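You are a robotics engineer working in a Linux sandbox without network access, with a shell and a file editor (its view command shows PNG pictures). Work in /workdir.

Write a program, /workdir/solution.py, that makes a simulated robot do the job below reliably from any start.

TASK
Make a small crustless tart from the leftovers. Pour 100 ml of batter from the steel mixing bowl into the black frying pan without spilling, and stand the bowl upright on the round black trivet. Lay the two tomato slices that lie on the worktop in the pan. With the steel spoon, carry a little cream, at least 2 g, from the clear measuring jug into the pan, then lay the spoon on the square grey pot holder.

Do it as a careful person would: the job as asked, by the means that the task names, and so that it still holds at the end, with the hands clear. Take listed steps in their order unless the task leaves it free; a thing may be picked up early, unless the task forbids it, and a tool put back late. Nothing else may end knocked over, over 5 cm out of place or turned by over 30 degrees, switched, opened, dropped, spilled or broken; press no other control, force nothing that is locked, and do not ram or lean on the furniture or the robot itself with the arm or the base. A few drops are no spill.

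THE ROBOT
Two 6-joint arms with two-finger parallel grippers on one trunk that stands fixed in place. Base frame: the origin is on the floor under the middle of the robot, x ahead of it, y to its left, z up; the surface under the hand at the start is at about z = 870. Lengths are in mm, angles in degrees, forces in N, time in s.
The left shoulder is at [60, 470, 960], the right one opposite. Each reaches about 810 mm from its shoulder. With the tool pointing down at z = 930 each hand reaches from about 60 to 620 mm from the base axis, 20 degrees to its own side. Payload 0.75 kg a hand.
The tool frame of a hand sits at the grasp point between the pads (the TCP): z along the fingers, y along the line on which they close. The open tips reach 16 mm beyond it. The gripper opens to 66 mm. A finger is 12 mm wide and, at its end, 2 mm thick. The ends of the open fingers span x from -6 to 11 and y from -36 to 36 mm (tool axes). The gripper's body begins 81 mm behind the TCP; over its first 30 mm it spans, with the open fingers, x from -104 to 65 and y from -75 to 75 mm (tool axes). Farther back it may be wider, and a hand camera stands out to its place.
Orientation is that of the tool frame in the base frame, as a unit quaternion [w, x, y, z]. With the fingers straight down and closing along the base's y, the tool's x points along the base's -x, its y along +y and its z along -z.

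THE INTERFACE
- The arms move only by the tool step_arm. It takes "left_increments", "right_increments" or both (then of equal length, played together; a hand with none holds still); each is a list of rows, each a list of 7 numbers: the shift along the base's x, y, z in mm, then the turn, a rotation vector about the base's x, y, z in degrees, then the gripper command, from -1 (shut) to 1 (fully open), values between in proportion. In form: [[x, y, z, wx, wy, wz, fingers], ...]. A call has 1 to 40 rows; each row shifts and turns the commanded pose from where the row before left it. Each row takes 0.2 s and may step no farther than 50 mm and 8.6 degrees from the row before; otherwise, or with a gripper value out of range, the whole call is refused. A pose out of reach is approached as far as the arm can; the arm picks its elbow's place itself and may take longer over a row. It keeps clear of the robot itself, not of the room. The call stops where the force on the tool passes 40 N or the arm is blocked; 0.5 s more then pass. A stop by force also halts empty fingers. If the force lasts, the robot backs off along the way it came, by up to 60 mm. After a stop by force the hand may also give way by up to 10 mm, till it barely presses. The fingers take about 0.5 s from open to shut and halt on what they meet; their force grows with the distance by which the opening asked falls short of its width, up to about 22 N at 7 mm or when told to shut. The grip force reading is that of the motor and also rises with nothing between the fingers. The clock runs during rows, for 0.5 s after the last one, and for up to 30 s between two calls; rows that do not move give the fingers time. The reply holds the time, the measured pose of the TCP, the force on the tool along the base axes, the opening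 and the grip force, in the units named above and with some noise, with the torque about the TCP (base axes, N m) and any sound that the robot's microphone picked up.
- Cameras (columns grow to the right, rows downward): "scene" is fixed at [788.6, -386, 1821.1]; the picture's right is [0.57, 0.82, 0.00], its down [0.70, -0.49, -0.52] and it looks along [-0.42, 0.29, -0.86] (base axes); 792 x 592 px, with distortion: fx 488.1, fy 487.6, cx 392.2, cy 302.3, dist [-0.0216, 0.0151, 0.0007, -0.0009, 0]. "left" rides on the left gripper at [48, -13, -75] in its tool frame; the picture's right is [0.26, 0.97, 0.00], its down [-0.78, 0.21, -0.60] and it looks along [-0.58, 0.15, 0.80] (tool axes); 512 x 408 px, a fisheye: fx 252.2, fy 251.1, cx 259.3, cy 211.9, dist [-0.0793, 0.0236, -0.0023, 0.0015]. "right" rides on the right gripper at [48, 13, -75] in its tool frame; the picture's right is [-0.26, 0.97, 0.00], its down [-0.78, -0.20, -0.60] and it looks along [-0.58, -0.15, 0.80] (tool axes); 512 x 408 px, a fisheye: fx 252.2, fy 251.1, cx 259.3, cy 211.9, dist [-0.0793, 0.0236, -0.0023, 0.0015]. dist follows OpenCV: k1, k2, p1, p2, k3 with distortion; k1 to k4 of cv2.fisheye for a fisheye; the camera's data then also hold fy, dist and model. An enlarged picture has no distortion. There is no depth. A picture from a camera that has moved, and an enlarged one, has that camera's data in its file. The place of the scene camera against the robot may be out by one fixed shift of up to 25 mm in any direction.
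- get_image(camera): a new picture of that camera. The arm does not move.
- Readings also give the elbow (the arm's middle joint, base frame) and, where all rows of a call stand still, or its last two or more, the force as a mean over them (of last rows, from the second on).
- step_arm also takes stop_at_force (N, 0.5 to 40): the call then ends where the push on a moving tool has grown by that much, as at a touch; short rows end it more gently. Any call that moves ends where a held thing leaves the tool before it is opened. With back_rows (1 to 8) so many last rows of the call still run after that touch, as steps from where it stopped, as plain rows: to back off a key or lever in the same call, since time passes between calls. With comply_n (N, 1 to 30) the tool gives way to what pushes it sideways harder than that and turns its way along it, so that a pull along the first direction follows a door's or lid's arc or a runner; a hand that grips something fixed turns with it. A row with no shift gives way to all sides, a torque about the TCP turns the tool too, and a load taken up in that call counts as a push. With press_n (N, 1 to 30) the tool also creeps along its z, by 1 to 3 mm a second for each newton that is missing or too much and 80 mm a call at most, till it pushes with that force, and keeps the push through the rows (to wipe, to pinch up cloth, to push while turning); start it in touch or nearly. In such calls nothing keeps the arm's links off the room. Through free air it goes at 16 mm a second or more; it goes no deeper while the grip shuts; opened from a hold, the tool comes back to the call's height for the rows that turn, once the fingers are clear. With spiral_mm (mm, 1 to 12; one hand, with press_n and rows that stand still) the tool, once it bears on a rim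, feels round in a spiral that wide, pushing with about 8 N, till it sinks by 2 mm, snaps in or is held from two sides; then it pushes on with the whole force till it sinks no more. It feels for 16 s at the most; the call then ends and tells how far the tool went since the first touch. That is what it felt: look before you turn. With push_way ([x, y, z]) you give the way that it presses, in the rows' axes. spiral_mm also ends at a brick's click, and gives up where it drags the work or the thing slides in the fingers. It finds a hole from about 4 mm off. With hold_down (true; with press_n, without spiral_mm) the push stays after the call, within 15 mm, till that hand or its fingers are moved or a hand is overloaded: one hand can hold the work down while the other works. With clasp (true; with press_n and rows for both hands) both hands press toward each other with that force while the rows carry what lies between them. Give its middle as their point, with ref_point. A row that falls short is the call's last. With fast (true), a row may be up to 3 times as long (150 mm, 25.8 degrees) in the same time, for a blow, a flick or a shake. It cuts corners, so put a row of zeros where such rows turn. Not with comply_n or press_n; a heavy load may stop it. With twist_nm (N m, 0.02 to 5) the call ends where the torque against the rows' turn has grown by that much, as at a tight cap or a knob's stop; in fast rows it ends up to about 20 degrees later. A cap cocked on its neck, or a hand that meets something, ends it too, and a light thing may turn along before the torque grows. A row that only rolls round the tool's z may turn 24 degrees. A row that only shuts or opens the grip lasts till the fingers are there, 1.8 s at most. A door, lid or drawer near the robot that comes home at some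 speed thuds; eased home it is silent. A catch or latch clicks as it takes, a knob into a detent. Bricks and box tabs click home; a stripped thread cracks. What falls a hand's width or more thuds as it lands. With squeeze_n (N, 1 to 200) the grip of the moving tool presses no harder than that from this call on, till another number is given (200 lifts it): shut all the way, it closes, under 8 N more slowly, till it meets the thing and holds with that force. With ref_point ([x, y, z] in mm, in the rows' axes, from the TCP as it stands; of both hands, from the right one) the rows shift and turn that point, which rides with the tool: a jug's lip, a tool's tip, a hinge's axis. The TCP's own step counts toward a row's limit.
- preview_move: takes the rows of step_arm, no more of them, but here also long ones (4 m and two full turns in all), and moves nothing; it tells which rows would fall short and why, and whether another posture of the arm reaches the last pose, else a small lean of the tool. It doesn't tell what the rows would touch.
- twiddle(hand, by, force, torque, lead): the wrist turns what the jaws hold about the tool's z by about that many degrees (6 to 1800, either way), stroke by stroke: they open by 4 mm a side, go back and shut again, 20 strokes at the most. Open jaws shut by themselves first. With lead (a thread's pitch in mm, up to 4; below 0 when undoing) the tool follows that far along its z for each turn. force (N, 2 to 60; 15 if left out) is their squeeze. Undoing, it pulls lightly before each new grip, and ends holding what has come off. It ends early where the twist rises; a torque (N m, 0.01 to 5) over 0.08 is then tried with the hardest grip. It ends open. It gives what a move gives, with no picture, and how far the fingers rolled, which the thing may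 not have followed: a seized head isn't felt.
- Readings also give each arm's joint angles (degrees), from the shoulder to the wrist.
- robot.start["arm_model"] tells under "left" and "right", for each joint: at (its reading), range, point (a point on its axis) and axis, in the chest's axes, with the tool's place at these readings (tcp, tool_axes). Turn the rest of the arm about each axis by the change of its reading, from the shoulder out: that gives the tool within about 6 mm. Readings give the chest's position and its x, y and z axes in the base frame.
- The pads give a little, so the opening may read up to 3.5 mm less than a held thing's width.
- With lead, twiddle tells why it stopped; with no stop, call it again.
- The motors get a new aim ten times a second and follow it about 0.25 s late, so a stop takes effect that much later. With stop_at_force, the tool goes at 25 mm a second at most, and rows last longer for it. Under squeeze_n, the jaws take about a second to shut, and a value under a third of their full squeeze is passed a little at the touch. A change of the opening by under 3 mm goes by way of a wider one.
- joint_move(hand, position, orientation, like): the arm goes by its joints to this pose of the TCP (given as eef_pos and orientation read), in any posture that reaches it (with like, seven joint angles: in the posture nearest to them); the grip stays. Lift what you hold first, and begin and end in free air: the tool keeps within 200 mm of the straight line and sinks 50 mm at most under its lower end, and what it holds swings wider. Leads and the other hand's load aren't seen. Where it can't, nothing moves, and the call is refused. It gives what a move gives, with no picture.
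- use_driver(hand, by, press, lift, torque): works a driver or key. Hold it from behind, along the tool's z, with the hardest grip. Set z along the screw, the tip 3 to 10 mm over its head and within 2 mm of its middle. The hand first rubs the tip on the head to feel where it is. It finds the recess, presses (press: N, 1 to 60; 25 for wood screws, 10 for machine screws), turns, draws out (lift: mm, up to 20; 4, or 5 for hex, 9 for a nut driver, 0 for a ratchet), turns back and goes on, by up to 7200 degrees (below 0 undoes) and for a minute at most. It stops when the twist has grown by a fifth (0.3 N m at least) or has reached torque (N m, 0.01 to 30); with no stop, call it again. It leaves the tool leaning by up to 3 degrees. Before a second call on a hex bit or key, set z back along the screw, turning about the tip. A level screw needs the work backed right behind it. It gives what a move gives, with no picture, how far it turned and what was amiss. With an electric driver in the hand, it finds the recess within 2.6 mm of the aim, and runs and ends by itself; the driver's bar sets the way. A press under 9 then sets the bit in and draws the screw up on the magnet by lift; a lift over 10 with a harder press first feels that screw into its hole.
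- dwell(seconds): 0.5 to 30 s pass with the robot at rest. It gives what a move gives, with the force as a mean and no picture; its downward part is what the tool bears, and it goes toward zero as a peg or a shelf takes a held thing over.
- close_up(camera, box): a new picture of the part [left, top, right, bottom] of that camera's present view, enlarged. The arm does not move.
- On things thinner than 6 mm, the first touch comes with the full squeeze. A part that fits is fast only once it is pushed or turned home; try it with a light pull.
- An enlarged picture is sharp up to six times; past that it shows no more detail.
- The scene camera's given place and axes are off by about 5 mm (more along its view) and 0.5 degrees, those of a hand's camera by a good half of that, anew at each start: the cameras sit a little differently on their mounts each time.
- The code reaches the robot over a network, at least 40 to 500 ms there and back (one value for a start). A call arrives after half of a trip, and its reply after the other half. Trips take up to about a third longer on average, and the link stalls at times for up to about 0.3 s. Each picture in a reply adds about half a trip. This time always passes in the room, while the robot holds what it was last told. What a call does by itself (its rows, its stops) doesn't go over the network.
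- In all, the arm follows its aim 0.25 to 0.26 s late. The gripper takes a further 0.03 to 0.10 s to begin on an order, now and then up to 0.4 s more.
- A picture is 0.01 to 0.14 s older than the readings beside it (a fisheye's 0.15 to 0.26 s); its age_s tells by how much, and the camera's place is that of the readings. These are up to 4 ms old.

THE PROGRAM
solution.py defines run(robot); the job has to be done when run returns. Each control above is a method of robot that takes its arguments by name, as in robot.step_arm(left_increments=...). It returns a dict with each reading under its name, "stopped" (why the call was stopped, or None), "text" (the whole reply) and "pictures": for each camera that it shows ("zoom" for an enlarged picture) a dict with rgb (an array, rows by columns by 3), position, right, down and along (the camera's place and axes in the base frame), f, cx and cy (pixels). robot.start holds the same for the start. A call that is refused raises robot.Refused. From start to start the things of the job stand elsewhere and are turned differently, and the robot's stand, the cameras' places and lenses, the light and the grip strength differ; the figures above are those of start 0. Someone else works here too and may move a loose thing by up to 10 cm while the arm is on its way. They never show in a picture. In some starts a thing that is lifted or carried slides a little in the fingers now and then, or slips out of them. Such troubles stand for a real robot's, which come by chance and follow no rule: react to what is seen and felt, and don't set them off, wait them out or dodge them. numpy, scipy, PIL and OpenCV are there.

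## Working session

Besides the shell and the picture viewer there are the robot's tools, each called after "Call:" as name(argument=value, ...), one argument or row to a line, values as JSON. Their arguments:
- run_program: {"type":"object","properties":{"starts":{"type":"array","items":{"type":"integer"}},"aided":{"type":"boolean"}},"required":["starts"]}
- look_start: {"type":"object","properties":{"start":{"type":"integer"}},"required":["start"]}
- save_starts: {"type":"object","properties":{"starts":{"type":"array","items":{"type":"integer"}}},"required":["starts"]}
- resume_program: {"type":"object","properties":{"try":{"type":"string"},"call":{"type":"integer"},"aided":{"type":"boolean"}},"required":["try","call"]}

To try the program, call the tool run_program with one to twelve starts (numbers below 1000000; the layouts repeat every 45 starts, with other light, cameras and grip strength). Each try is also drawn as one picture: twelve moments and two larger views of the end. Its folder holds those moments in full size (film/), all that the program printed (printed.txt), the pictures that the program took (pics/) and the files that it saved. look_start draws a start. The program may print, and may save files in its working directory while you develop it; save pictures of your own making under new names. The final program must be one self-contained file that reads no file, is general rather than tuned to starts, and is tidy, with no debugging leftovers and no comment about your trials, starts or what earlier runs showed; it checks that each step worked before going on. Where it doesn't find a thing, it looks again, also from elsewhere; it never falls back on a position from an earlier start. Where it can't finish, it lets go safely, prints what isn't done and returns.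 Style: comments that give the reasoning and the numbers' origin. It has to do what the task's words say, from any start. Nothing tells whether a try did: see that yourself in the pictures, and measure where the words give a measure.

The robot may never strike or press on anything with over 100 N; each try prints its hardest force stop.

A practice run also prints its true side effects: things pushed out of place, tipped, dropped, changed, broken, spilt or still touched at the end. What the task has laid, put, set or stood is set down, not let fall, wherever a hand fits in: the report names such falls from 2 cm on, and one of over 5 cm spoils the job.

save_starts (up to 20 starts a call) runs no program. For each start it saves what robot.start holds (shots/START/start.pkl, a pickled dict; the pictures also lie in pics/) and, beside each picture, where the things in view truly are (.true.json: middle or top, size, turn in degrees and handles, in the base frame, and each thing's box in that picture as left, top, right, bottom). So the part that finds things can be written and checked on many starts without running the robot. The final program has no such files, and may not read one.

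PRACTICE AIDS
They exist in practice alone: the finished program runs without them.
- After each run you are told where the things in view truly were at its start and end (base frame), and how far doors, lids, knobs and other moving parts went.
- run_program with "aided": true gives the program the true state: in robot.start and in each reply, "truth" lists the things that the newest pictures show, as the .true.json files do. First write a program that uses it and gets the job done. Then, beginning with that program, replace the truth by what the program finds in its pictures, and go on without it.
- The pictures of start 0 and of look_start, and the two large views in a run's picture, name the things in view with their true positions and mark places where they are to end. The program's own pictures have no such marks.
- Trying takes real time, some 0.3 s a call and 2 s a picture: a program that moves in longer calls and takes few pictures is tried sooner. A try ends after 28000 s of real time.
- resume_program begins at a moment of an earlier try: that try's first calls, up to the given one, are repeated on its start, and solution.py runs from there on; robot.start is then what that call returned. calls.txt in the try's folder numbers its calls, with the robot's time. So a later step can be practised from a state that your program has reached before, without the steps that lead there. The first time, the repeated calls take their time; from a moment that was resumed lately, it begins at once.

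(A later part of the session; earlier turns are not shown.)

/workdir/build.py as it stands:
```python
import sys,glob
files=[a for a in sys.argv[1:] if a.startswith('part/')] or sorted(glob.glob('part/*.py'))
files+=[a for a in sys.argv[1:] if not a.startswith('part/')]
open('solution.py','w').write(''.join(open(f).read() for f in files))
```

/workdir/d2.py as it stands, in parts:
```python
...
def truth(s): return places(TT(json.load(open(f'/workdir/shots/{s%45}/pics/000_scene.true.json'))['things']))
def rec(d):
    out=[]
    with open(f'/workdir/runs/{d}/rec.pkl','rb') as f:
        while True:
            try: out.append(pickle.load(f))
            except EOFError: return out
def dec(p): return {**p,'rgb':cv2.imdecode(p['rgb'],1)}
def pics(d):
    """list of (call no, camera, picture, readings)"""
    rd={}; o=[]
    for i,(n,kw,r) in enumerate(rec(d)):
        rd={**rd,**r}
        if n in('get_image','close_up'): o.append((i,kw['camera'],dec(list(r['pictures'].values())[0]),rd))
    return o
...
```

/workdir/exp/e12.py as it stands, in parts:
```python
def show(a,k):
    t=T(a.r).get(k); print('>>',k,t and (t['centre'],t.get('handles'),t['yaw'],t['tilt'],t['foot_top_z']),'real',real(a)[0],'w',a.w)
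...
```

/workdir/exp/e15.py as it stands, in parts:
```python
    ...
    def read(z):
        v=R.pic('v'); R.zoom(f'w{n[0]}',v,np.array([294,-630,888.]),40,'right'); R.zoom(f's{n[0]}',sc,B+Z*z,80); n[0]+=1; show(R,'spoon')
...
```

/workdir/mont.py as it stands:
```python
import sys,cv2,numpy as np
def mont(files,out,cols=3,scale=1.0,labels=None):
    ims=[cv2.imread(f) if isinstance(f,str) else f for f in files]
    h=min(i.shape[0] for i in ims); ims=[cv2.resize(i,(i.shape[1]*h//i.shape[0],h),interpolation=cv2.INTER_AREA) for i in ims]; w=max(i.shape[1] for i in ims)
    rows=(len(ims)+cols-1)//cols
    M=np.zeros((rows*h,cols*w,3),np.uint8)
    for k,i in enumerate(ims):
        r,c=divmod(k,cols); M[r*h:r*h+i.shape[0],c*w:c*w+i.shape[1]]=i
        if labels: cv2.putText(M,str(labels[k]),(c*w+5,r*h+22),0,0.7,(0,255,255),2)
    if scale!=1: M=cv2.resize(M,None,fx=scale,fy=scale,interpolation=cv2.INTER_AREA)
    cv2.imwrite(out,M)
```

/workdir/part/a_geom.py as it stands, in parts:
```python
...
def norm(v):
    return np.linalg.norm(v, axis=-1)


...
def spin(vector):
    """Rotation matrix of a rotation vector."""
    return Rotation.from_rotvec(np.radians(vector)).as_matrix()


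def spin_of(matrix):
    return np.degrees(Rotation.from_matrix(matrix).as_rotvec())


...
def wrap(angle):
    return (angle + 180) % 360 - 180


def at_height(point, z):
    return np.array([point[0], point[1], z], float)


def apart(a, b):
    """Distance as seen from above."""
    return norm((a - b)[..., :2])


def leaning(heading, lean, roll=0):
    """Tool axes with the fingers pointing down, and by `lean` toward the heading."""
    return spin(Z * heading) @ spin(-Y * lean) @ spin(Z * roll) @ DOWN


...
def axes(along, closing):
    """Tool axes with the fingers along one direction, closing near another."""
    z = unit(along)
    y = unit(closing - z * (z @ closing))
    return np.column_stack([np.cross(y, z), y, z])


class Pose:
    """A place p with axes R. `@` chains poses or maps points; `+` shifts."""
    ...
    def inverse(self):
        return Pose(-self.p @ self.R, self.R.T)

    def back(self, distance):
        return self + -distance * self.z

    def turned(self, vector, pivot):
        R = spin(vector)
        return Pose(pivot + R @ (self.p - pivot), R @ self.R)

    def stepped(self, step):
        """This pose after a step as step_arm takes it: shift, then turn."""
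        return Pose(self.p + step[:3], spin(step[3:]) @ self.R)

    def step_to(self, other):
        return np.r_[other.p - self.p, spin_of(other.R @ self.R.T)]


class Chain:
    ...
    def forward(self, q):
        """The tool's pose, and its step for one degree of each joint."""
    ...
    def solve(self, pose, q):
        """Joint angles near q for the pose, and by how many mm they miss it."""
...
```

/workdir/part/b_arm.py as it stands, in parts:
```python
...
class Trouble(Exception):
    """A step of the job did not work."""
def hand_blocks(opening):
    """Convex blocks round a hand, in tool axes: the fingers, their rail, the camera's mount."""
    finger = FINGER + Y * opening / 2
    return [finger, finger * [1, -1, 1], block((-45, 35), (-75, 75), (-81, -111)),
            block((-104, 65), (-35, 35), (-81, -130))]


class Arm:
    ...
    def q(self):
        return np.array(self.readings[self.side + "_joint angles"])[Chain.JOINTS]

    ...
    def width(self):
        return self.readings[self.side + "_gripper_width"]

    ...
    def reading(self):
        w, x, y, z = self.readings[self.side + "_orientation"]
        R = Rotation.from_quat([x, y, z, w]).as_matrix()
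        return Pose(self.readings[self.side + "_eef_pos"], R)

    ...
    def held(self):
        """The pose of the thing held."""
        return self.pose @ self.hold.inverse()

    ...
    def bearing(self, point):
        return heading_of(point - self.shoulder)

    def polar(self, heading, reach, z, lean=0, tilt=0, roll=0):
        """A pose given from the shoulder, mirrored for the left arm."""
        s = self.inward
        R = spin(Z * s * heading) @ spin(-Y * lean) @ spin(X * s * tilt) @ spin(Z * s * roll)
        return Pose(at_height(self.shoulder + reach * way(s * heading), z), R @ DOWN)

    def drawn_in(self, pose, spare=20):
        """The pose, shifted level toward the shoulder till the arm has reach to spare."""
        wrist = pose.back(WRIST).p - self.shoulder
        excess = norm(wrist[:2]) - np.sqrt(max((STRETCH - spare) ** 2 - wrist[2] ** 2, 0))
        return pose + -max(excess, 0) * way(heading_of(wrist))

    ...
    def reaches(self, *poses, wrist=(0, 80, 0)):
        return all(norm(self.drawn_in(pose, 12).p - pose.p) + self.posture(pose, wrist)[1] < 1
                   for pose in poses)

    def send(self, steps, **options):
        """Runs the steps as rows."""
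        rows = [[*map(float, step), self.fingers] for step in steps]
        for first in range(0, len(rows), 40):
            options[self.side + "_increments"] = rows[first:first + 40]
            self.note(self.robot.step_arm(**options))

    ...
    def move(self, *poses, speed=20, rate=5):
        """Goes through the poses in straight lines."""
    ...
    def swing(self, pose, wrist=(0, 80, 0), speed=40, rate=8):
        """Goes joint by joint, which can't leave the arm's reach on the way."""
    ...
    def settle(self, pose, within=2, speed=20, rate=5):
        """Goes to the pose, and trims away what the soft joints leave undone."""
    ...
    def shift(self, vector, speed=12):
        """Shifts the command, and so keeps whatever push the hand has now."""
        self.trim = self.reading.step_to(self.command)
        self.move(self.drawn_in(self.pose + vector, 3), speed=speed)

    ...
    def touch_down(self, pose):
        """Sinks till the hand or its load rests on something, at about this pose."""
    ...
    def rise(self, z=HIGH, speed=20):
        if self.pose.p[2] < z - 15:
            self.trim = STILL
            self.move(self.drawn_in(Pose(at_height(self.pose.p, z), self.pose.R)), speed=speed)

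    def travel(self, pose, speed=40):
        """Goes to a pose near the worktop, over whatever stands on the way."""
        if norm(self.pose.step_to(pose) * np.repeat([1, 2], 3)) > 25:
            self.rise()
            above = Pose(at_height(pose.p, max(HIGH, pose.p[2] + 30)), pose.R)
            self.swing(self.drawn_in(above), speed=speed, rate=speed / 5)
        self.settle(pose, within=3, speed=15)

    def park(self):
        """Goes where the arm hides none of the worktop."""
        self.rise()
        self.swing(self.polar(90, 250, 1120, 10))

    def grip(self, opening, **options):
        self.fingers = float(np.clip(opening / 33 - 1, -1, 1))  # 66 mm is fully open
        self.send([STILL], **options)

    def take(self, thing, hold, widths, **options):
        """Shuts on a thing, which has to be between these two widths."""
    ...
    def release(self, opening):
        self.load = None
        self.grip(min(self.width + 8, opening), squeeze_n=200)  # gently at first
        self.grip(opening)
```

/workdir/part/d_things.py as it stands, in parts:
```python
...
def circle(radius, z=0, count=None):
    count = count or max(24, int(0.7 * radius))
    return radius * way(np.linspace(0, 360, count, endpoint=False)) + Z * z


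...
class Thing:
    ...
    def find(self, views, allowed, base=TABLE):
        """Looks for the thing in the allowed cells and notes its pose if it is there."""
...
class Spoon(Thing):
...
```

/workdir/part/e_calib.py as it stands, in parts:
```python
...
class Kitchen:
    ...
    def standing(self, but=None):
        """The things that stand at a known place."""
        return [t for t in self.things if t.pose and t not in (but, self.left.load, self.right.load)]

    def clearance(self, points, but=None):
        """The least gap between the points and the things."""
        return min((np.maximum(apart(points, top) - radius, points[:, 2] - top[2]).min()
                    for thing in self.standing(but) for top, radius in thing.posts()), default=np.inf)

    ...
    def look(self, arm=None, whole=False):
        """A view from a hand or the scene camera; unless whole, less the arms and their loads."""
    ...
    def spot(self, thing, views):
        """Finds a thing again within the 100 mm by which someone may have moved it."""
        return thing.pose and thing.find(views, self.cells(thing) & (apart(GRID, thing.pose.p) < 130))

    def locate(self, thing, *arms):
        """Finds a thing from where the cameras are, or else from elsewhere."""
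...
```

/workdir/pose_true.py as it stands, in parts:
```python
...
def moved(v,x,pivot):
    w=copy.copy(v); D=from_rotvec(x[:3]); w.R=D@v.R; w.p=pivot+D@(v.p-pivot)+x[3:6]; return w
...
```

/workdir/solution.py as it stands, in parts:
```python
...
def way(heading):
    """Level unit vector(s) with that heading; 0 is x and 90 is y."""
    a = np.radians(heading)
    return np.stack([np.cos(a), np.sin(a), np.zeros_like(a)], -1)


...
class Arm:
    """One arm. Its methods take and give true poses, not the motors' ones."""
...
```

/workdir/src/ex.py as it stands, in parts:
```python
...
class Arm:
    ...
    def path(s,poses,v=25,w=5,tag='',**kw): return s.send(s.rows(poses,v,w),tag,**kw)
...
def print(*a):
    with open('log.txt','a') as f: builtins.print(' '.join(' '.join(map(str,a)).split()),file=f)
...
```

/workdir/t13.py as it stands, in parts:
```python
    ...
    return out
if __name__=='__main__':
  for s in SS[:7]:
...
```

```bash
cd /workdir; cat > part/f_job.py <<'E'


# ---------------------------------------------------------------------------
# The job
# ---------------------------------------------------------------------------

BATTER = 100  # ml
# The ml that stay in the bowl at a tilt: a rough guide, which the gauge corrects.
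STAYING, TILTS = [22, 33, 53, 75, 113, 152, 260], [69, 63, 60, 58, 55, 52, 45]

# A hold is the hand's pose in the thing's own axes. The bowl's wall leans by 17 degrees.
BOWL_HOLD = Pose((107.5, 0, 105), axes(spin(17 * Y) @ -Z, -X)).back(-30)
# The right hand holds the spoon flat, by the end of its handle, which slopes by 7.5 degrees.
SCOOP_HOLD = Pose((-114, 0, 4), axes(spin(-7.5 * Y) @ X, -Z))
# To point level both to the left hand and to the jug, the right wrist has to bend upward.
MEETING_WRIST, SCOOP_WRIST = (75, -55, -155), (-75, -60, -20)
# The spoon changes hands here: in reach of both, and above the jug.
MEETING = Pose((280, 110, HIGH + 10), spin(35 * Z) @ spin(15 * Y)) @ Pose(-Spoon.ARCH)

# The cream is within the spoon's reach from 41 degrees of tilt, and runs over at 55.
JUG_TILT = 47
# Stations of the spoon's tip: mm ahead of the middle of the jug's foot, mm above the worktop,
# and the spoon's pitch. At that tilt the lip is 164 ahead and 93 high, the cream 84 high.
WAITING, BELOW_MOUTH, MOUTH = (230, 190, 12), (205, 90, 12), (195, 120, 12)
WAY_IN, DIPPED = [(90, 112, 15), (35, 85, 19)], (30, 52, 25)
WAY_OUT = [(45, 110, 12), (80, 120, 12), MOUTH]
EMPTYING = [(220, 80, 20), (225, 42, 35), (230, 38, 48)]


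class Job(Kitchen):
    batter = None  # ml in the bowl at first
    spoonfuls = 0
    jug_home = None

    def first_fit(self, options, poses_of, opening, but=None):
        """The first option whose (arm, pose) pairs are in reach and clear; else the clearest."""
        hand = np.vstack([np.linspace(b[:, None], b[None], 5).reshape(-1, 3) for b in hand_blocks(opening)])
        best, widest = None, -np.inf
        for option in options:
            pairs = poses_of(option)
            gap = min(self.clearance(pose @ hand, but) for _, pose in pairs)
            if gap > widest and all(arm.reaches(pose) for arm, pose in pairs):
                best, widest = option, gap
                if gap > 20:
                    break
        if best is None:
            raise Trouble("it is out of reach")
        return best

    def approach(self, thing, choose, opening):
        """Brings a hand to just short of the chosen hold, following the thing if it is moved."""
        for _ in range(4):
            arm, hold = choose()
            arm.grip(opening)
            arm.travel((thing.pose @ hold).back(80))
            self.locate(thing, arm)
            if norm(arm.pose.step_to((thing.pose @ hold).back(80))) < 15:
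                return arm, hold
            arm.park()
        raise Trouble(f"the {thing.name} does not stay put")

    def tip(self, arm, path, start, goal):
        """Tilts the load along a path of hand poses until it truly leans by the goal."""
        angle = goal - 3
        arm.move(*map(path, np.linspace(start, angle, 9)[1:]), speed=7, rate=2)
        for _ in range(8):
            short = goal - arm.held.tilt
            if short < 0.25:
                break
            angle += min(short, 2.5)
            arm.move(path(angle), rate=1)

    # -- batter

    def take_bowl(self):
        def choose():
            # The side toward the shoulder, so that the wrist can roll the bowl over to pour.
            holds = [Pose(R=spin(Z * (self.right.bearing(self.bowl.pose.p) + turn))) @ BOWL_HOLD
                     for turn in (180, 160, 200, 140, 220)]
            return self.right, self.first_fit(
                holds, lambda hold: [(self.right, self.bowl.pose @ hold)], 60, self.bowl)

        arm = self.right
        if not arm.load:
            self.locate(self.bowl)
            _, hold = self.approach(self.bowl, choose, 60)
            arm.settle((self.bowl.pose @ hold).back(55), within=3)
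            arm.settle(self.bowl.pose @ hold, speed=10)
            arm.take(self.bowl, BOWL_HOLD, (5, 16))
        if arm.held.p[2] < TABLE + 70:
            arm.shift(40 * Z, speed=5)
            arm.settle(arm.drawn_in(arm.pose + (TABLE + 90 - arm.held.p[2]) * Z), within=8, speed=8)

    def pouring(self, tilt):
        """The right hand's pose with the bowl so far tilted, and its lip over the pan."""
        toward = self.right.bearing(self.pan.pose.p) + 100
        height = TABLE + 80 + 115 * max(0, 1 - (tilt / 70) ** 1.5)  # the belly clears the pan's rim
        lip = at_height(self.pan.pose.p - 20 * way(toward), height)
        upright = Pose(lip - 107 * way(toward) - 105 * Z, spin(Z * (toward + 90)))
        return self.right.drawn_in(upright.turned(tilt * way(toward + 90), lip) @ self.right.hold)

    def gauge(self):
        """The ml in the held bowl; notes also how the bowl sits in the fingers."""
        arm = self.right
        for aside in (0, 25, 50):  # elsewhere the lamps are mirrored differently
            arm.settle(self.pouring(0) + -aside * way(arm.bearing(self.pan.pose.p)), within=5, speed=12, rate=3)
            self.robot.dwell(seconds=3)  # the batter runs back and comes to rest
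            volume, pose = self.bowl.gauge(self.look(arm, whole=True))
            if volume is not None:
                arm.hold = pose.inverse() @ arm.pose
                return volume
        raise Trouble("the batter in the bowl can't be gauged")

    def pour_portion(self, tilt):
        """Pours at that tilt and rights the bowl; returns the tilt that it truly had."""
        arm = self.right
        ready = tilt - 20  # nothing flows yet
        arm.move(*map(self.pouring, np.linspace(0, ready, 6)[1:]), speed=10, rate=3)
        try:
            self.locate(self.pan, self.left)
            arm.settle(self.pouring(ready), within=6, speed=10)
            if apart(arm.held @ [0, -107, 105], self.pan.pose.p) > 85:
                raise Trouble("the bowl's lip can't be brought over the pan")
            self.tip(arm, self.pouring, ready, tilt)
            self.readings.update(self.robot.dwell(seconds=10))  # till the thick batter stops
            return arm.held.tilt
        finally:
            arm.move(*map(self.pouring, np.linspace(arm.held.tilt, 0, 9)[1:]), speed=10, rate=3)

    def pour_batter(self):
        self.take_bowl()
        # The bowl hides the pan from the other cameras, so the left hand watches it.
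        self.locate(self.pan)
        self.left.swing(self.left.polar(-self.left.bearing(self.pan.pose.p), 330, 1150, 25))
        volume, error = self.gauge(), 0
        self.batter = self.batter or volume
        for _ in range(8):
            missing = BATTER - (self.batter - volume)
            if missing < 3.5:
                print(f"Poured {self.batter - volume:.0f} ml of batter.")
                return
            # A degree is 11 ml, and none can be taken back: hold back on a large portion.
            tilt = self.pour_portion(np.interp(volume - min(missing, 10 + 0.62 * missing), STAYING, TILTS) + error)
            volume = self.gauge()
            error = tilt - np.interp(volume, STAYING, TILTS)
        raise Trouble(f"only {self.batter - volume:.0f} ml came out")

    def bowl_at(self, place):
        """The right hand's pose with the bowl upright there."""
        return Pose(place, spin(Z * (self.right.bearing(place) + 180))) @ self.right.hold

    def stand_bowl(self):
        arm, trivet = self.right, self.trivet
        self.take_bowl()
        arm.move(self.pouring(0), speed=12, rate=3)
        self.locate(trivet, arm, self.left)
        self.left.park()
        for _ in range(3):
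            place = at_height(trivet.pose.p, trivet.TOP)
            arm.settle(arm.drawn_in(self.bowl_at(place + 70 * Z)), within=5, speed=12, rate=3)
            # The bowl now hides most of the trivet, unless that has been moved.
            if not self.spot(trivet, [self.look(), self.look(arm)]) or apart(trivet.pose.p, place) < 12:
                break
        goal = arm.drawn_in(self.bowl_at(place), 15)
        if apart(goal.p, self.bowl_at(place).p) > 35:  # the trivet is so much wider than the foot
            raise Trouble("the trivet is out of reach")
        arm.touch_down(goal)
        if arm.held.p[2] < (TABLE + trivet.TOP) / 2:
            raise Trouble("the bowl has sunk past the trivet's height")
        arm.release(50)
        arm.shift(-110 * arm.pose.z)
        if not self.bowl.find([self.look(), self.look(arm)], apart(GRID, place) < 45, trivet.TOP):
            raise Trouble("the bowl is not seen upright on the trivet")
        arm.park()

    # -- tomato

    def find_in_pan(self, piece, views):
        allowed = apart(GRID, self.pan.pose.p) < 115
        for other in self.slices:
            if other is not piece and other.pose:
                allowed &= apart(GRID, other.pose.p) > 25
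        return piece.find(views, allowed, self.pan.FLOOR)

    def take_slice(self, piece):
        def choose():
            # The fingertips, 16 mm beyond the TCP, go down on the worktop on both sides.
            options = [(arm, Pose(2 * Z, leaning(arm.bearing(piece.pose.p) + turn, lean)).back(16))
                       for arm in self.arms for turn in (0, 30, -30, 60, -60) for lean in (15, 22, 30)]
            return self.first_fit(options, lambda o: [(o[0], piece.pose @ o[1].back(d)) for d in (0, 80)], 66, piece)

        self.locate(piece)
        arm, hold = self.approach(piece, choose, 66)
        arm.touch_down(piece.pose @ hold)
        arm.take(piece, hold, (28, 56), squeeze_n=8)  # it is soft
        return arm

    def slice_place(self, arm):
        """The hand's pose for laying a slice: off the side where the cream will drip."""
        spots = [self.pan.pose.p + 66 * way(heading) for heading in (262, 205, 235, 180, 290, 150)]
        spots = [s for s in spots if all(apart(s, t.pose.p) > 48 for t in self.standing() if t in self.slices)]
        poses = [Pose(at_height(spot, self.pan.FLOOR + 10), leaning(arm.bearing(spot) + turn, 30)).back(16)
                 for turn in (0, -25, 25) for spot in spots]
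        return self.first_fit(poses, lambda pose: [(arm, pose)], 60, self.pan)

    def lay_slice(self, piece):
        arm = next((arm for arm in self.arms if arm.load), None)
        if not arm:
            self.locate(self.pan)
            if self.find_in_pan(piece, [self.look()]):
                return
            arm = self.take_slice(piece)
        level = TABLE + self.pan.height + 42  # the slice hangs up to 22 mm under the TCP
        arm.settle(arm.drawn_in(Pose(at_height(arm.pose.p, level), arm.pose.R)), within=6, speed=10)
        for _ in range(3):
            before, goal = self.pan.pose.p, self.slice_place(arm)
            arm.settle(arm.drawn_in(Pose(at_height(goal.p, level), goal.R), 8), within=5, speed=15)
            self.locate(self.pan, arm)
            if apart(before, self.pan.pose.p) < 10:
                break
        arm.settle(goal, within=3, speed=8)
        arm.release(60)
        arm.shift(-110 * arm.pose.z, speed=15)
        views = [self.look(arm)]
        arm.park()
        if not self.find_in_pan(piece, views + [self.look()]):
            raise Trouble("the slice is not seen in the pan")

    # -- cream

    def take_spoon(self):
        def choose():
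            # Leaning back keeps the hand's body off the jug.
            holds = [Pose(Spoon.ARCH, leaning(0, lean)) for lean in (40, 50, 25, 10)]
            return arm, self.first_fit(holds, lambda h: [(arm, self.spoon.pose @ h)], 36, self.spoon)

        arm = self.left
        self.locate(self.spoon)
        _, hold = self.approach(self.spoon, choose, 36)
        arm.settle((self.spoon.pose @ hold).back(45), within=3, speed=10)
        arm.touch_down(self.spoon.pose @ hold)
        arm.take(self.spoon, hold, (2.5, 14))
        # The spoon's bowl may lie under the jug's handle: draw it out before lifting it.
        arm.shift(-2 * Z)
        for distance in (30, 30, 50):
            arm.shift(-distance * self.spoon.pose.x, speed=7)
        arm.rise(speed=12)

    def pass_spoon(self, giver, taker, hold, wrist):
        giver.settle(MEETING @ giver.hold, within=5)
        taker.grip(43)
        taker.swing((MEETING @ hold).back(100), wrist)
        taker.settle((giver.held @ hold).back(55), speed=10)
        self.check_spoon(giver)
        taker.settle(giver.held @ hold, speed=8)
        taker.take(self.spoon, hold, (1, 14))
        giver.release(43)
        giver.shift(-90 * giver.pose.z)

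    def check_spoon(self, arm):
        views = [self.look(camera, whole=True) for camera in (None, *self.arms)]

    def scooping(self, foot, station):
        """The right hand's pose with the spoon at a station; the foot's x points to the pan."""
        ahead, height, pitch = station
        tip = foot @ Pose((ahead, 0, height), spin(180 * Z) @ spin(pitch * Y))
        return tip @ Pose(-Spoon.TIP) @ self.right.hold

    @staticmethod
    def tipped(foot, angle):
        return foot.turned(angle * foot.y, foot @ [52, 0, 0])  # about the edge of its foot

    def plan_cream(self):
        """Where to stand the jug, and the left hand's hold: in that foot's axes and in the jug's."""
        jug, options = self.jug.pose, []
        for heading in range(232, 292, 5):
            for aside in (10, 0, -10):
                # From 266 mm off the pan's middle, the lip gets 30 mm over the pan.
                foot = Pose(self.pan.pose.p - 266 * way(heading + aside), spin(Z * heading))
                for side in (-1, 1):
                    # The handle must neither hit the worktop nor be where the fingers go.
                    handle = side * np.clip(side * wrap(jug.heading - heading), 56, 130)
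                    turn = abs(wrap(heading + handle - jug.heading))
                    for lean in (30, 36, 42, 20, 5):
                        cost = apart(foot.p, jug.p) + turn / 2 + abs(lean - 30) + 15 * side
                        options.append((cost, foot, handle, lean))
        hand = np.vstack(hand_blocks(0))
        for _, foot, handle, lean in sorted(options, key=lambda option: option[0]):
            # The pinch is on the wall opposite the lip, 18 mm down; the wall leans by 1 in 20.
            pinch = Pose((-58, 0, 127), spin(lean * X) @ axes(0.05 * X - Z, -X))
            hold = Pose(R=spin(-handle * Z)) @ pinch
            scoops = [self.scooping(foot, s) for s in (WAITING, BELOW_MOUTH, *WAY_OUT, DIPPED, *EMPTYING)]
            if (min(self.clearance(pose @ hand) for pose in scoops) > 25
                    and self.clearance(foot @ circle(53), self.jug) > 10
                    and self.left.reaches(self.tipped(foot, JUG_TILT + 4) @ pinch, self.tipped(foot, 25) @ pinch,
                                          foot @ pinch + 25 * Z, (jug @ hold).back(80))
                    and self.right.reaches(*scoops, wrist=SCOOP_WRIST)):
                return foot, pinch, hold
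        raise Trouble("there is no room to tip the jug by the pan")

    def carry_jug(self, goal):
        """Lifts the upright jug a little and sets it down with the hand at the goal."""
        arm = self.left
        start = Pose(at_height(arm.held.p, TABLE), spin(Z * arm.held.heading))
        step = start.step_to(goal @ arm.hold.inverse())
        arm.settle(start @ arm.hold + 18 * Z, within=6, speed=5)
        arm.move(*[start.stepped(f * step) @ arm.hold + 18 * Z for f in np.linspace(0, 1, 8)[1:]], speed=8, rate=4)
        arm.touch_down(goal)

    def return_jug(self):
        arm = self.left
        self.carry_jug(self.jug_home)
        arm.release(45)
        arm.shift(-100 * arm.pose.z, speed=10)
        arm.park()

    def scoop(self, foot):
        arm = self.right
        arm.move(self.scooping(foot, BELOW_MOUTH))
        arm.settle(self.scooping(foot, MOUTH), within=4)
        rising = arm.trim  # a full spoon drips, so there is no time to trim on the way out
        try:
            arm.move(*[self.scooping(foot, station) for station in WAY_IN], speed=15, rate=3)
            arm.settle(self.scooping(foot, DIPPED), within=7, speed=12, rate=3)
        finally:
            arm.trim = rising
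            arm.move(*[self.scooping(foot, station) for station in WAY_OUT], rate=6)
        full = self.check_cream()
        arm.trim = STILL
        arm.move(*[self.scooping(foot, station) for station in EMPTYING], speed=15)
        self.robot.dwell(seconds=3)
        return full

    def check_cream(self):
        return True

    def carry_cream(self):
        left, right = self.left, self.right
        if not right.load:
            if not left.load:
                self.take_spoon()
            self.pass_spoon(left, right, SCOOP_HOLD, MEETING_WRIST)
            left.park()
        self.locate(self.pan)
        right.move(self.scooping(self.plan_cream()[0], WAITING))
        self.locate(self.jug)
        plans = []

        def choose():
            plans.append(self.plan_cream())
            return left, plans[-1][2]

        self.approach(self.jug, choose, 50)
        foot, pinch, hold = plans[-1]
        self.jug_home = self.jug.pose @ hold
        left.settle(self.jug_home.back(45), within=3, speed=10)
        left.settle(self.jug_home, speed=8)
        left.take(self.jug, hold, (1.5, 8))
        self.carry_jug(foot @ pinch)
        try:
            self.tip(left, lambda angle: self.tipped(foot, angle) @ pinch, 0, JUG_TILT)
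            self.check_spoon(right)
            for _ in range(4):
                slid = left.pose @ pinch.inverse() @ [52, 0, 0] - foot @ [52, 0, 0]
                self.spoonfuls += self.scoop(foot + slid * [1, 1, 0])
                if self.spoonfuls >= 2:  # of about 3 g each
                    break
        finally:
            right.move(self.scooping(foot, WAITING))
            angles = np.linspace(left.held.tilt, 0, 9)[1:]
            left.move(*[self.tipped(foot, angle) @ pinch for angle in angles], speed=7, rate=2)
            self.return_jug()
        if self.spoonfuls < 2:
            raise Trouble("the spoon came out of the jug empty")

    def lay_spoon(self):
        arm, holder = self.left, self.holder
        if self.right.load:
            self.pass_spoon(self.right, arm, Pose(Spoon.ARCH, leaning(0, 40)), (0, 80, 0))
        elif not arm.load:
            self.take_spoon()
        self.locate(holder)
        for _ in range(3):
            # The spoon is longer than the holder is wide: along a diagonal, both ends are borne.
            before = holder.pose.p
            headings = sorted(holder.pose.heading + np.arange(45, 360, 90), key=lambda h: abs(wrap(h - 30)))
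            poses = [Pose(at_height(before + 68 * way(h), holder.TOP), spin(Z * h)) @ Pose(-Spoon.BOTTOM) @ arm.hold
                     for h in headings]
            goal = self.first_fit(poses, lambda pose: [(arm, pose)], 30, holder)
            arm.travel(goal + 70 * Z, speed=25)
            self.locate(holder, arm)
            if apart(before, holder.pose.p) < 10:
                break
        arm.touch_down(goal + (holder.pose.p - before))
        self.spoon.pose = arm.held
        arm.release(30)
        arm.shift(110 * Z, speed=15)
        views = [self.look(arm)]
        arm.park()
        views.append(self.look())

    # -- the whole

    def recover(self):
        """After trouble: notes what has left the hands, and gets the empty ones clear."""
        for arm in self.arms:
            if arm.load and arm.width < 1:
                arm.load.pose, arm.load = Pose(at_height(arm.held.p, TABLE)), None
            if not arm.load:
                arm.release(max(arm.width, 40))
                if arm.pose.p[2] < HIGH:
                    arm.shift(-70 * arm.pose.z)
                arm.park()

    def attempt(self, step):
        for _ in range(3):
            try:
                step()
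                return True
            except (Trouble, self.robot.Refused) as trouble:
                print(f"Trouble: {trouble}.")
                self.recover()
        return False

    def do(self):
        steps = [("looking over the worktop", self.survey),
                 ("pouring the batter", self.pour_batter),
                 ("standing the bowl on the trivet", self.stand_bowl),
                 ("laying the first slice in the pan", lambda: self.lay_slice(self.slices[0])),
                 ("laying the second slice in the pan", lambda: self.lay_slice(self.slices[1])),
                 ("carrying cream into the pan", self.carry_cream),
                 ("laying the spoon on the pot holder", self.lay_spoon)]
        while steps and self.attempt(steps[0][1]):
            steps.pop(0)
        print("Not done: " + "; ".join(name for name, _ in steps) if steps else "The tart is made.")


def run(robot):
    Job(robot).do()
E
cat > dry.py <<'E'
# kinematic dry run with true places
from d2 import *
from multiprocessing import Pool
import io,contextlib,traceback
class Fake:
    class Refused(Exception): pass
    def __init__(s,n):
        s.start={k:v for k,v in start(n).items() if k!='pictures'}; s.r=dict(s.start); s.r['stopped']=None; s.A={k:Arm(None,s.r,k) for k in('left','right')}; s.t=0; s.n=0; s.worst={}
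    def put(s,k,q):
        p=s.A[k].chain.forward(q)[0]; s.r[k+'_joint angles']=np.insert(q,2,0); s.r[k+'_eef_pos']=p.p; s.r[k+'_orientation']=np.roll(Rotation.from_matrix(p.R).as_quat(),1)
        j=s.job; a=getattr(j,k); o=j.left if k=='right' else j.right
        den=lambda B:np.vstack([np.linspace(b[:,None],b[None],3).reshape(-1,3) for b in B])
        P=p@den(hand_blocks(a.width)[2:]); who='/'.join(f.name for f in traceback.extract_stack() if f.filename.endswith('f_job.py') and f.name not in('do','attempt','<lambda>'))
        def w(key,v,lim):
            if v<lim: s.worst[who+':'+key]=min(s.worst.get(who+':'+key,1e9),round(v))
        w('body',j.clearance(P),15); w('q5',abs(q[4]),12); w('wall',650-np.vstack([P,p.back(200).p+40*Y])[:,1].max(),10)
        F=p@np.vstack(hand_blocks(a.width)[:2])
        if a.load and a.load is not j.jug: w('load',j.clearance(a.held@np.vstack([a.load.outline]+([circle(50),circle(75,30)] if a.load is j.bowl else [])),j.pan if a.load is not j.bowl else j.trivet) if 'scoop' not in who else 99,8)
        oP=np.vstack([o.pose@np.vstack(hand_blocks(o.width)),o.pose.back(200).p]); w('arms',norm(np.vstack([P,F])[:,None]-oP).min(),45)
        if o.load is j.spoon and a.load is None and s.swing: w('spoon',norm(np.vstack([P,F])[:,None]-o.held@o.load.outline).min(),45)
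    def step_arm(s,**kw):
        s.n+=1; s.swing=any(f.name=='swing' for f in traceback.extract_stack())
        for k,a in s.A.items():
            for row in kw.get(k+'_increments',[]):
                assert norm(np.array(row[:3]))<=50 and norm(np.array(row[3:6]))<=8.6
                q,m=a.chain.solve(a.reading.stepped(np.array(row[:6])),a.q); s.t+=.2
                if m>2 or abs(q-a.q).max()>30: print('JUMP',k,round(m),a.q,q,[f.name for f in traceback.extract_stack()][-7:-3])
                s.put(k,q); w=(row[6]+1)*33; s.r[k+'_gripper_width']=w if w>0 else (40 if kw.get('squeeze_n')==8 or s.r[k+'_gripper_width']==40 else 6)
        s.t+=.8; return s.r
    def joint_move(s,hand,like,**kw): s.put(hand,np.delete(like,2)); return s.r
    def dwell(s,seconds): s.t+=seconds; return s.r
def dry(a):
    n,seed=a; f=Fake(n); j=f.job=Job(f); T=truth(n); out=io.StringIO(); N=dict(bowl=j.bowl,pan=j.pan,trivet=j.trivet,jug=j.jug,big=j.slices[0],small=j.slices[1],holder=j.holder,spoon=j.spoon); note=''
    for k,t in N.items(): t.pose=Pose(np.r_[T[k][:2],870],spin(Z*T[k][2]*(k in('jug','holder','spoon'))))
    if seed:
        g=np.random.default_rng(seed*100+n); k=list(N)[(n+seed)%8]; t=N[k]; p0=t.pose
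        for _ in range(200):
            d=g.uniform(40,100)*way(g.uniform(0,360)); t.pose=p0+d; P=t.pose@t.outline
            if j.clearance(P*[1,1,0],t)>3 and t.pose.p[0]>250+t.radius*.5 and P[:,1].max()<640: break
        else: t.pose=p0
        note=f'{k}{d[:2].round()}'
    j.survey=lambda:None; j.locate=lambda *a:None; j.look=lambda *a,**k:None; j.spot=lambda *a:True; j.check_spoon=lambda *a:None; j.check_cream=lambda *a:True
    V=iter([152,80,53]); j.bowl.gauge=lambda v:(next(V),j.right.held); j.bowl.find=lambda *a:True
    j.find_in_pan=lambda p,v:apart(p.pose.p,j.pan.pose.p)<100
    for arm in j.arms:
        def rel(o,arm=arm):
            if arm.load: arm.load.pose=arm.held
            Arm.release(arm,o)
        arm.release=rel
    pc=j.plan_cream; pl=[]
    def plan():
        r=pc(); pl.append(f"hd{r[0].heading+180:.0f} mv{apart(r[0].p,j.jug.pose.p):.0f} lean{180-r[1].tilt:.0f} turn{spin_of((r[0]@r[1]).R@(j.jug.pose@r[2]).R.T)[2]:.0f}"); return r
    j.plan_cream=plan
    with contextlib.redirect_stdout(out):
        try: j.do()
        except Exception: print(traceback.format_exc()[-400:])
    o=out.getvalue().replace('Poured 99 ml of batter.\n','').replace('The tart is made.\n','')
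    return n,note,round(f.t),pl[-1:],f.worst,' '.join(dict.fromkeys(o.split('\n')))[:330]
if __name__=='__main__':
    seed=int(sys.argv[1]); S=eval(sys.argv[2]) if len(sys.argv)>2 else range(45)
    with Pool() as p:
        for r in p.map(dry,[(n,seed) for n in S]):
            if seed==0 or r[4] or r[5]: print(*r)
E
nproc; time OMP_NUM_THREADS=1 python dry.py 0 "[0,2,3,12]"
```

```text
2
0  180 [] {} Trouble: nothing bears the right hand up at [ 506. -321.  964.]. Not done: standing the bowl on the trivet; laying the first slice in the pan; laying the second slice in the pan; carrying cream into the pan; laying the spoon on the pot holder 
2  181 [] {} Trouble: nothing bears the right hand up at [ 544. -317.  964.]. Not done: standing the bowl on the trivet; laying the first slice in the pan; laying the second slice in the pan; carrying cream into the pan; laying the spoon on the pot holder 
3  179 [] {} Trouble: nothing bears the right hand up at [ 628. -312.  964.]. Not done: standing the bowl on the trivet; laying the first slice in the pan; laying the second slice in the pan; carrying cream into the pan; laying the spoon on the pot holder 
12  180 [] {} Trouble: nothing bears the right hand up at [ 506. -321.  964.]. Not done: standing the bowl on the trivet; laying the first slice in the pan; laying the second slice in the pan; carrying cream into the pan; laying the spoon on the pot holder 
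real	0m4.390s
user	0m7.814s
sys	0m0.145s
```

```bash
cd /workdir; sed -i 's/        arm.release=rel/        arm.release=rel; arm.touch_down=lambda p,arm=arm:arm.move(p+13*Z,p)/' dry.py; time OMP_NUM_THREADS=1 python dry.py 0 "range(0,45,3)"
```

```text
0  321 ['hd77 mv64 lean30 turn-69'] {'carry_cream/take_spoon:body': 12, 'carry_cream/take_spoon:load': -12, 'carry_cream/pass_spoon:arms': 16, 'carry_cream:arms': 29, 'carry_cream:spoon': 45} Trouble: the left arm can't reach [ 245.   86. 1181.]. Not done: laying the spoon on the pot holder 
3  314 ['hd82 mv48 lean36 turn-0'] {'carry_cream/pass_spoon:arms': 30, 'carry_cream:body': 15, 'carry_cream/return_jug:body': 15} Trouble: the left arm can't reach [ 245.   86. 1181.]. Not done: laying the spoon on the pot holder 
6  321 ['hd77 mv64 lean30 turn-69'] {'carry_cream/take_spoon:body': 12, 'carry_cream/take_spoon:load': -12, 'carry_cream/pass_spoon:arms': 16, 'carry_cream:arms': 28, 'carry_cream:spoon': 45} Trouble: the left arm can't reach [ 245.   86. 1181.]. Not done: laying the spoon on the pot holder 
9  320 ['hd77 mv64 lean30 turn-69'] {'pour_batter/take_bowl/approach:arms': 31, 'carry_cream/take_spoon:body': 12, 'carry_cream/take_spoon:load': -12, 'carry_cream/pass_spoon:arms': 16, 'carry_cream:arms': 29, 'carry_cream:spoon': 45} Trouble: the left arm can't reach [ 245.   86. 1181.]. Not done: laying the spoon on the pot holder 
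12  319 ['hd77 mv64 lean30 turn-69'] {'carry_cream/take_spoon:body': 12, 'carry_cream/take_spoon:load': -12, 'carry_cream/pass_spoon:arms': 16, 'carry_cream:arms': 29, 'carry_cream:spoon': 45} Trouble: the left arm can't reach [ 245.   86. 1181.]. Not done: laying the spoon on the pot holder 
15  321 ['hd77 mv64 lean30 turn-69'] {'carry_cream/take_spoon:body': 12, 'carry_cream/take_spoon:load': -12, 'carry_cream/pass_spoon:arms': 16, 'carry_cream:arms': 29, 'carry_cream:spoon': 45} Trouble: the left arm can't reach [ 245.   86. 1181.]. Not done: laying the spoon on the pot holder 
18  320 ['hd77 mv64 lean30 turn-69'] {'carry_cream/take_spoon:body': 12, 'carry_cream/take_spoon:load': -12, 'carry_cream/pass_spoon:arms': 16, 'carry_cream:arms': 29, 'carry_cream:spoon': 45} Trouble: the left arm can't reach [ 245.   86. 1181.]. Not done: laying the spoon on the pot holder 
21  320 ['hd87 mv18 lean30 turn-59'] {'carry_cream/take_spoon:body': 12, 'carry_cream/take_spoon:load': -12, 'carry_cream/pass_spoon:arms': 16, 'carry_cream:arms': 29, 'carry_cream:spoon': 45} Trouble: the left arm can't reach [ 245.   86. 1181.]. Not done: laying the spoon on the pot holder 
24  322 ['hd77 mv64 lean36 turn-69'] {'carry_cream/take_spoon:body': 12, 'carry_cream/take_spoon:load': -12, 'carry_cream/pass_spoon:arms': 16, 'carry_cream:arms': 29, 'carry_cream:spoon': 45} Trouble: the left arm can't reach [ 245.   86. 1181.]. Not done: laying the spoon on the pot holder 
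27  321 ['hd77 mv64 lean30 turn-69'] {'carry_cream/take_spoon:body': 12, 'carry_cream/take_spoon:load': -12, 'carry_cream/pass_spoon:arms': 16, 'carry_cream:arms': 29, 'carry_cream:spoon': 45} Trouble: the left arm can't reach [ 245.   86. 1181.]. Not done: laying the spoon on the pot holder 
30  321 ['hd77 mv64 lean30 turn-69'] {'carry_cream/take_spoon:body': 12, 'carry_cream/take_spoon:load': -12, 'carry_cream/pass_spoon:arms': 16, 'carry_cream:arms': 29, 'carry_cream:spoon': 45} Trouble: the left arm can't reach [ 245.   86. 1181.]. Not done: laying the spoon on the pot holder 
33  319 ['hd77 mv64 lean30 turn-69'] {'carry_cream/take_spoon:body': 12, 'carry_cream/take_spoon:load': -12, 'carry_cream/pass_spoon:arms': 16, 'carry_cream:arms': 29, 'carry_cream:spoon': 45} Trouble: the left arm can't reach [ 245.   86. 1181.]. Not done: laying the spoon on the pot holder 
36  323 ['hd87 mv18 lean42 turn-59'] {'carry_cream/take_spoon:body': 12, 'carry_cream/take_spoon:load': -12, 'carry_cream/pass_spoon:arms': 16, 'carry_cream:arms': 28, 'carry_cream:spoon': 45} Trouble: the left arm can't reach [ 245.   86. 1181.]. Not done: laying the spoon on the pot holder 
39  321 ['hd77 mv64 lean36 turn-69'] {'carry_cream/take_spoon:body': 12, 'carry_cream/take_spoon:load': -12, 'carry_cream/pass_spoon:arms': 16, 'carry_cream:arms': 29, 'carry_cream:spoon': 45} Trouble: the left arm can't reach [ 245.   86. 1181.]. Not done: laying the spoon on the pot holder 
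42  320 ['hd77 mv64 lean30 turn-69'] {'carry_cream/take_spoon:body': 12, 'carry_cream/take_spoon:load': -12, 'carry_cream/pass_spoon:arms': 16, 'carry_cream:arms': 28, 'carry_cream:spoon': 45} Trouble: the left arm can't reach [ 245.   86. 1181.]. Not done: laying the spoon on the pot holder 
real	0m26.960s
user	0m50.465s
sys	0m0.282s
```

```bash
cd /workdir; python - <<'E'
s=open('part/f_job.py').read()
s=s.replace("taker.swing((MEETING @ hold).back(100), wrist)","taker.swing(taker.drawn_in((MEETING @ hold).back(90)), wrist)")
s=s.replace('''            left.park()
        self.locate(self.pan)
        right.move(self.scooping(self.plan_cream()[0], WAITING))
''','''        self.locate(self.pan, left)
        right.move(self.scooping(self.plan_cream()[0], WAITING))
        left.park()
''')
s=s.replace("if gap > 20:","if gap > 12:")
s=s.replace('''    def check_cream(self):
        return True''','''    def check_cream(self):
        self.robot.get_image(camera="right")
        return True''')
s=s.replace('''        rising = arm.trim ''','''        self.check_cream()
        rising = arm.trim ''')
open('part/f_job.py','w').write(s)
E
cat > dv/rec.py <<'E'


# ---- development recorder
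import pickle as _pk, time as _tm, builtins as _bi, traceback as _tb, copy as _cp
np.set_printoptions(precision=1, suppress=True, linewidth=200)
_LOG = 'log.txt'; _T = {}
def log(*a):
    with open(_LOG, 'a') as f: _bi.print(' '.join(' '.join(map(str, a)).split()), file=f)
def print(*a): log('PRINT', *a); _bi.print(*a)
def _TT(r):
    d = {}
    for x in r.get('truth') or []:
        n = x['name'].split()[-1]
        if n == 'slice': n = 'big' if x['size'][0] > 44 else 'small'
        if 'clear' in x['name']: n = 'clear'
        d[n] = x
    return d
def _vs(t, pose):
    k = t.name.split()[-1]; off = dict(pan=[88, 0, 43], bowl=[0, 0, 52.5], jug=[15, 0, 72], spoon=[0, 0, 11], trivet=[0, 0, 9], holder=[0, 0, 6]).get(k, [0, 0, 3])
    c = pose @ off if k != 'pan' else pose.p + off
    L = [_T[n] for n in ([k] if k != 'slice' else ['big', 'small']) if n in _T]
    if not L: return ''
    x = min(L, key=lambda x: norm(c - x['centre'])); return f"err{c - x['centre']} yaw {pose.heading:.0f}/{x['yaw']} tilt {pose.tilt:.0f}/{x['tilt']}"
class Rec:
    def __init__(s, robot, save=True):
        s._r = robot; s.save = save; s.start = robot.start; s.Refused = robot.Refused; s.n = 0; s._keep('start', {}, robot.start); s.t0 = _tm.process_time()
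    def _keep(s, name, kw, r):
        r = dict(r)
        if r.get('pictures'):
            for k, x in _TT(r).items():
                if k in _T and norm(np.subtract(x['centre'], _T[k]['centre'])) > 12 and not any(a.load and a.load.name.split()[-1] in (k, 'slice' * (k in ('big', 'small'))) for a in _J.arms): log('MOVED', k, _T[k]['centre'], x['centre'], x['yaw'], x['tilt'])
                _T[k] = x
            if s.save: r['pictures'] = {k: {**p, 'rgb': cv2.imencode('.png', p['rgb'], [cv2.IMWRITE_PNG_COMPRESSION, 1])[1]} for k, p in r['pictures'].items()}
        if s.save:
            with open('rec.pkl', 'ab') as f: _pk.dump((name, kw, r), f)
    def __getattr__(s, name):
        def call(**kw):
            cpu = _tm.process_time() - s.t0
            r = getattr(s._r, name)(**kw); s.n += 1; s._keep(name, _cp.deepcopy(kw), r)
            who = [f.name for f in _tb.extract_stack()[:-1]]; who = who[who.index('do') + 1:] if 'do' in who else who
            who = '/'.join(n for n in who if n not in ('attempt', 'send', 'follow', '<lambda>', '<listcomp>', 'glide', 'move'))
            sides = [k for k in ('left', 'right') if k + '_increments' in kw or kw.get('hand') == k]
            txt = ''
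            for k in sides:
                a = getattr(_J, k); a.readings.update(r); i = lambda v: ','.join(map(str, np.round(v).astype(int)))
                txt += f"{k[0]}{len(kw.get(k+'_increments', []))} {a.pose.p} lag {i(a.command.p - a.reading.p)} F {i(r[k+'_contact_force'])} w{a.width}"
            log(f"#{s.n} t{r.get('time') or ''} {who} {txt or [*kw.values()]} {'STOP ' + r['stopped'] if r.get('stopped') else ''}", f'cpu{cpu:.1f}' if cpu > 1.5 else '', [(k, v) for k, v in r.items() if k not in ('stopped', 'text', 'time', 'chest position', 'chest axes', 'truth', 'pictures', 'taken') and 'allow' not in k and not k.startswith(('left_', 'right_'))] or '')
            s.t0 = _tm.process_time()
            return r
        return call
def _hook(cls, name, show):
    f = getattr(cls, name)
    def send(self, *a, **k):
        r = f(self, *a, **k); t = show(self, r, *a, **k)
        if t: log('  ', t)
        return r
    setattr(cls, name, send)
_hook(Thing, 'match', lambda t, r, v, *a: f"FIND {t.name.split()[-1]} v{len(v)} {r[0]:.2f}{'' if r[0] > t.least else ' NO'} {r[1].p[:2]} g{r[2]:.1f} {_vs(t, r[1])}")
_hook(Jug, 'handle', lambda t, r, *a: f"HANDLE {wrap(r)}/{_T.get('jug', {}).get('yaw')}")
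_hook(Bowl, 'gauge', lambda t, r, v: f"GAUGE {r[0] and round(r[0], 1)} slip{BOWL_HOLD.step_to(r[1].inverse() @ v.arm.pose)} {_vs(t, r[1])}")
_hook(Kitchen, 'calibrate', lambda j, r, v, m: f"CALIB {r:.2f} marks {len(m)} {j.scene_error} {j.right.offsets} {j.left.offsets}")
_hook(Kitchen, 'look', lambda j, r, arm=None, **k: ' '.join(f"HELD {a.load.name.split()[-1]} {_vs(a.load, a.held)}" for a in j.arms if a.load and not arm))
_hook(Job, 'pour_portion', lambda j, r, t: f"POUR aim {t:.1f} got {r:.1f}")
def run(robot, save=True):
    global _J
    _J = Job(Rec(robot, save))
    try: _J.do()
    except Exception: log('CRASH', _tb.format_exc()); raise
E
cat > replay.py <<'E'
# python replay.py RUN  : re-runs the current parts on the recorded replies; log in /tmp/replay.txt
from d2 import *
exec(compile(open('/workdir/dv/rec.py').read(),'rec.py','exec'))
class End(BaseException): pass
class Tape:
    class Refused(Exception): pass
    def __init__(s,d,upto=None): s.R=rec(d)[:upto]; s.i=0; s.start=s.get()
    def get(s):
        r=dict(s.R[s.i][2])
        if r.get('pictures'): r['pictures']={k:dec(p) for k,p in r['pictures'].items()}
        return r
    def __getattr__(s,name):
        def call(**kw):
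            s.i+=1
            if s.i>=len(s.R) or s.R[s.i][0]!=name: raise End(s.i)
            return s.get()
        return call
def replay(d,upto=None):
    global _LOG; _LOG='/tmp/replay.txt'; open(_LOG,'w'); _T.clear()
    try: run(Tape(d,upto),False)
    except End as e: log('END',e)
    return _J
if __name__=='__main__': replay(sys.argv[1])
E
OMP_NUM_THREADS=1 python dry.py 0 "range(0,45,4)" | cut -c1-330; python build.py dv/rec.py; python -c "import solution"
```

```text
0  342 ['hd77 mv64 lean30 turn-69'] {'carry_cream/take_spoon:body': 12, 'carry_cream/take_spoon:load': -12, 'carry_cream/pass_spoon:arms': 16, 'carry_cream/pass_spoon:spoon': 39, 'carry_cream:arms': 44, 'lay_spoon/pass_spoon:arms': 30} 
4  342 ['hd87 mv18 lean30 turn-59'] {'carry_cream/take_spoon:body': 12, 'carry_cream/take_spoon:load': -12, 'carry_cream/pass_spoon:arms': 16, 'carry_cream/pass_spoon:spoon': 39, 'carry_cream:arms': 40, 'lay_spoon/pass_spoon:arms': 30} 
8  342 ['hd87 mv18 lean30 turn-59'] {'pour_batter/take_bowl/approach:arms': 45, 'carry_cream/take_spoon:body': 12, 'carry_cream/take_spoon:load': -12, 'carry_cream/pass_spoon:arms': 16, 'carry_cream/pass_spoon:spoon': 39, 'carry_cream:arms': 44, 'lay_spoon/pass_spoon:arms': 30} 
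12  339 ['hd77 mv64 lean30 turn-69'] {'carry_cream/take_spoon:body': 12, 'carry_cream/take_spoon:load': -12, 'carry_cream/pass_spoon:arms': 16, 'carry_cream/pass_spoon:spoon': 39, 'carry_cream:arms': 44, 'lay_spoon/pass_spoon:arms': 30} 
16  342 ['hd77 mv64 lean30 turn-69'] {'pour_batter/take_bowl/approach:arms': 36, 'carry_cream/take_spoon:body': 12, 'carry_cream/take_spoon:load': -12, 'carry_cream/pass_spoon:arms': 16, 'carry_cream/pass_spoon:spoon': 39, 'carry_cream:arms': 44, 'lay_spoon/pass_spoon:arms': 30} 
20  345 ['hd77 mv64 lean36 turn-69'] {'carry_cream/take_spoon:body': 12, 'carry_cream/take_spoon:load': -12, 'carry_cream/pass_spoon:arms': 16, 'carry_cream/pass_spoon:spoon': 39, 'carry_cream:arms': 35, 'lay_spoon/pass_spoon:arms': 30} 
24  343 ['hd77 mv64 lean36 turn-69'] {'carry_cream/take_spoon:body': 12, 'carry_cream/take_spoon:load': -12, 'carry_cream/pass_spoon:arms': 16, 'carry_cream/pass_spoon:spoon': 39, 'carry_cream:arms': 35, 'lay_spoon/pass_spoon:arms': 30} 
28  341 ['hd77 mv64 lean30 turn-69'] {'carry_cream/take_spoon:body': 12, 'carry_cream/take_spoon:load': -12, 'carry_cream/pass_spoon:arms': 16, 'carry_cream/pass_spoon:spoon': 39, 'carry_cream:arms': 43, 'lay_spoon/pass_spoon:arms': 30} 
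32  342 ['hd82 mv41 lean30 turn-64'] {'pour_batter/take_bowl/approach:arms': 31, 'carry_cream/take_spoon:body': 12, 'carry_cream/take_spoon:load': -12, 'carry_cream/pass_spoon:arms': 16, 'carry_cream/pass_spoon:spoon': 39, 'carry_cream:arms': 44, 'lay_spoon/pass_spoon:arms': 30} 
36  345 ['hd87 mv18 lean42 turn-59'] {'carry_cream/take_spoon:body': 12, 'carry_cream/take_spoon:load': -12, 'carry_cream/pass_spoon:arms': 16, 'carry_cream/pass_spoon:spoon': 39, 'carry_cream:arms': 34, 'lay_spoon/pass_spoon:arms': 30, 'lay_spoon:q5': 7} 
40  341 ['hd77 mv64 lean30 turn-69'] {'carry_cream/take_spoon:body': 12, 'carry_cream/take_spoon:load': -12, 'carry_cream/pass_spoon:arms': 16, 'carry_cream/pass_spoon:spoon': 39, 'carry_cream:arms': 35, 'lay_spoon/pass_spoon:arms': 30} 
44  341 ['hd77 mv64 lean30 turn-69'] {'carry_cream/take_spoon:body': 12, 'carry_cream/take_spoon:load': -12, 'carry_cream/pass_spoon:arms': 16, 'carry_cream/pass_spoon:spoon': 39, 'carry_cream:arms': 42, 'lay_spoon/pass_spoon:arms': 30} 
```

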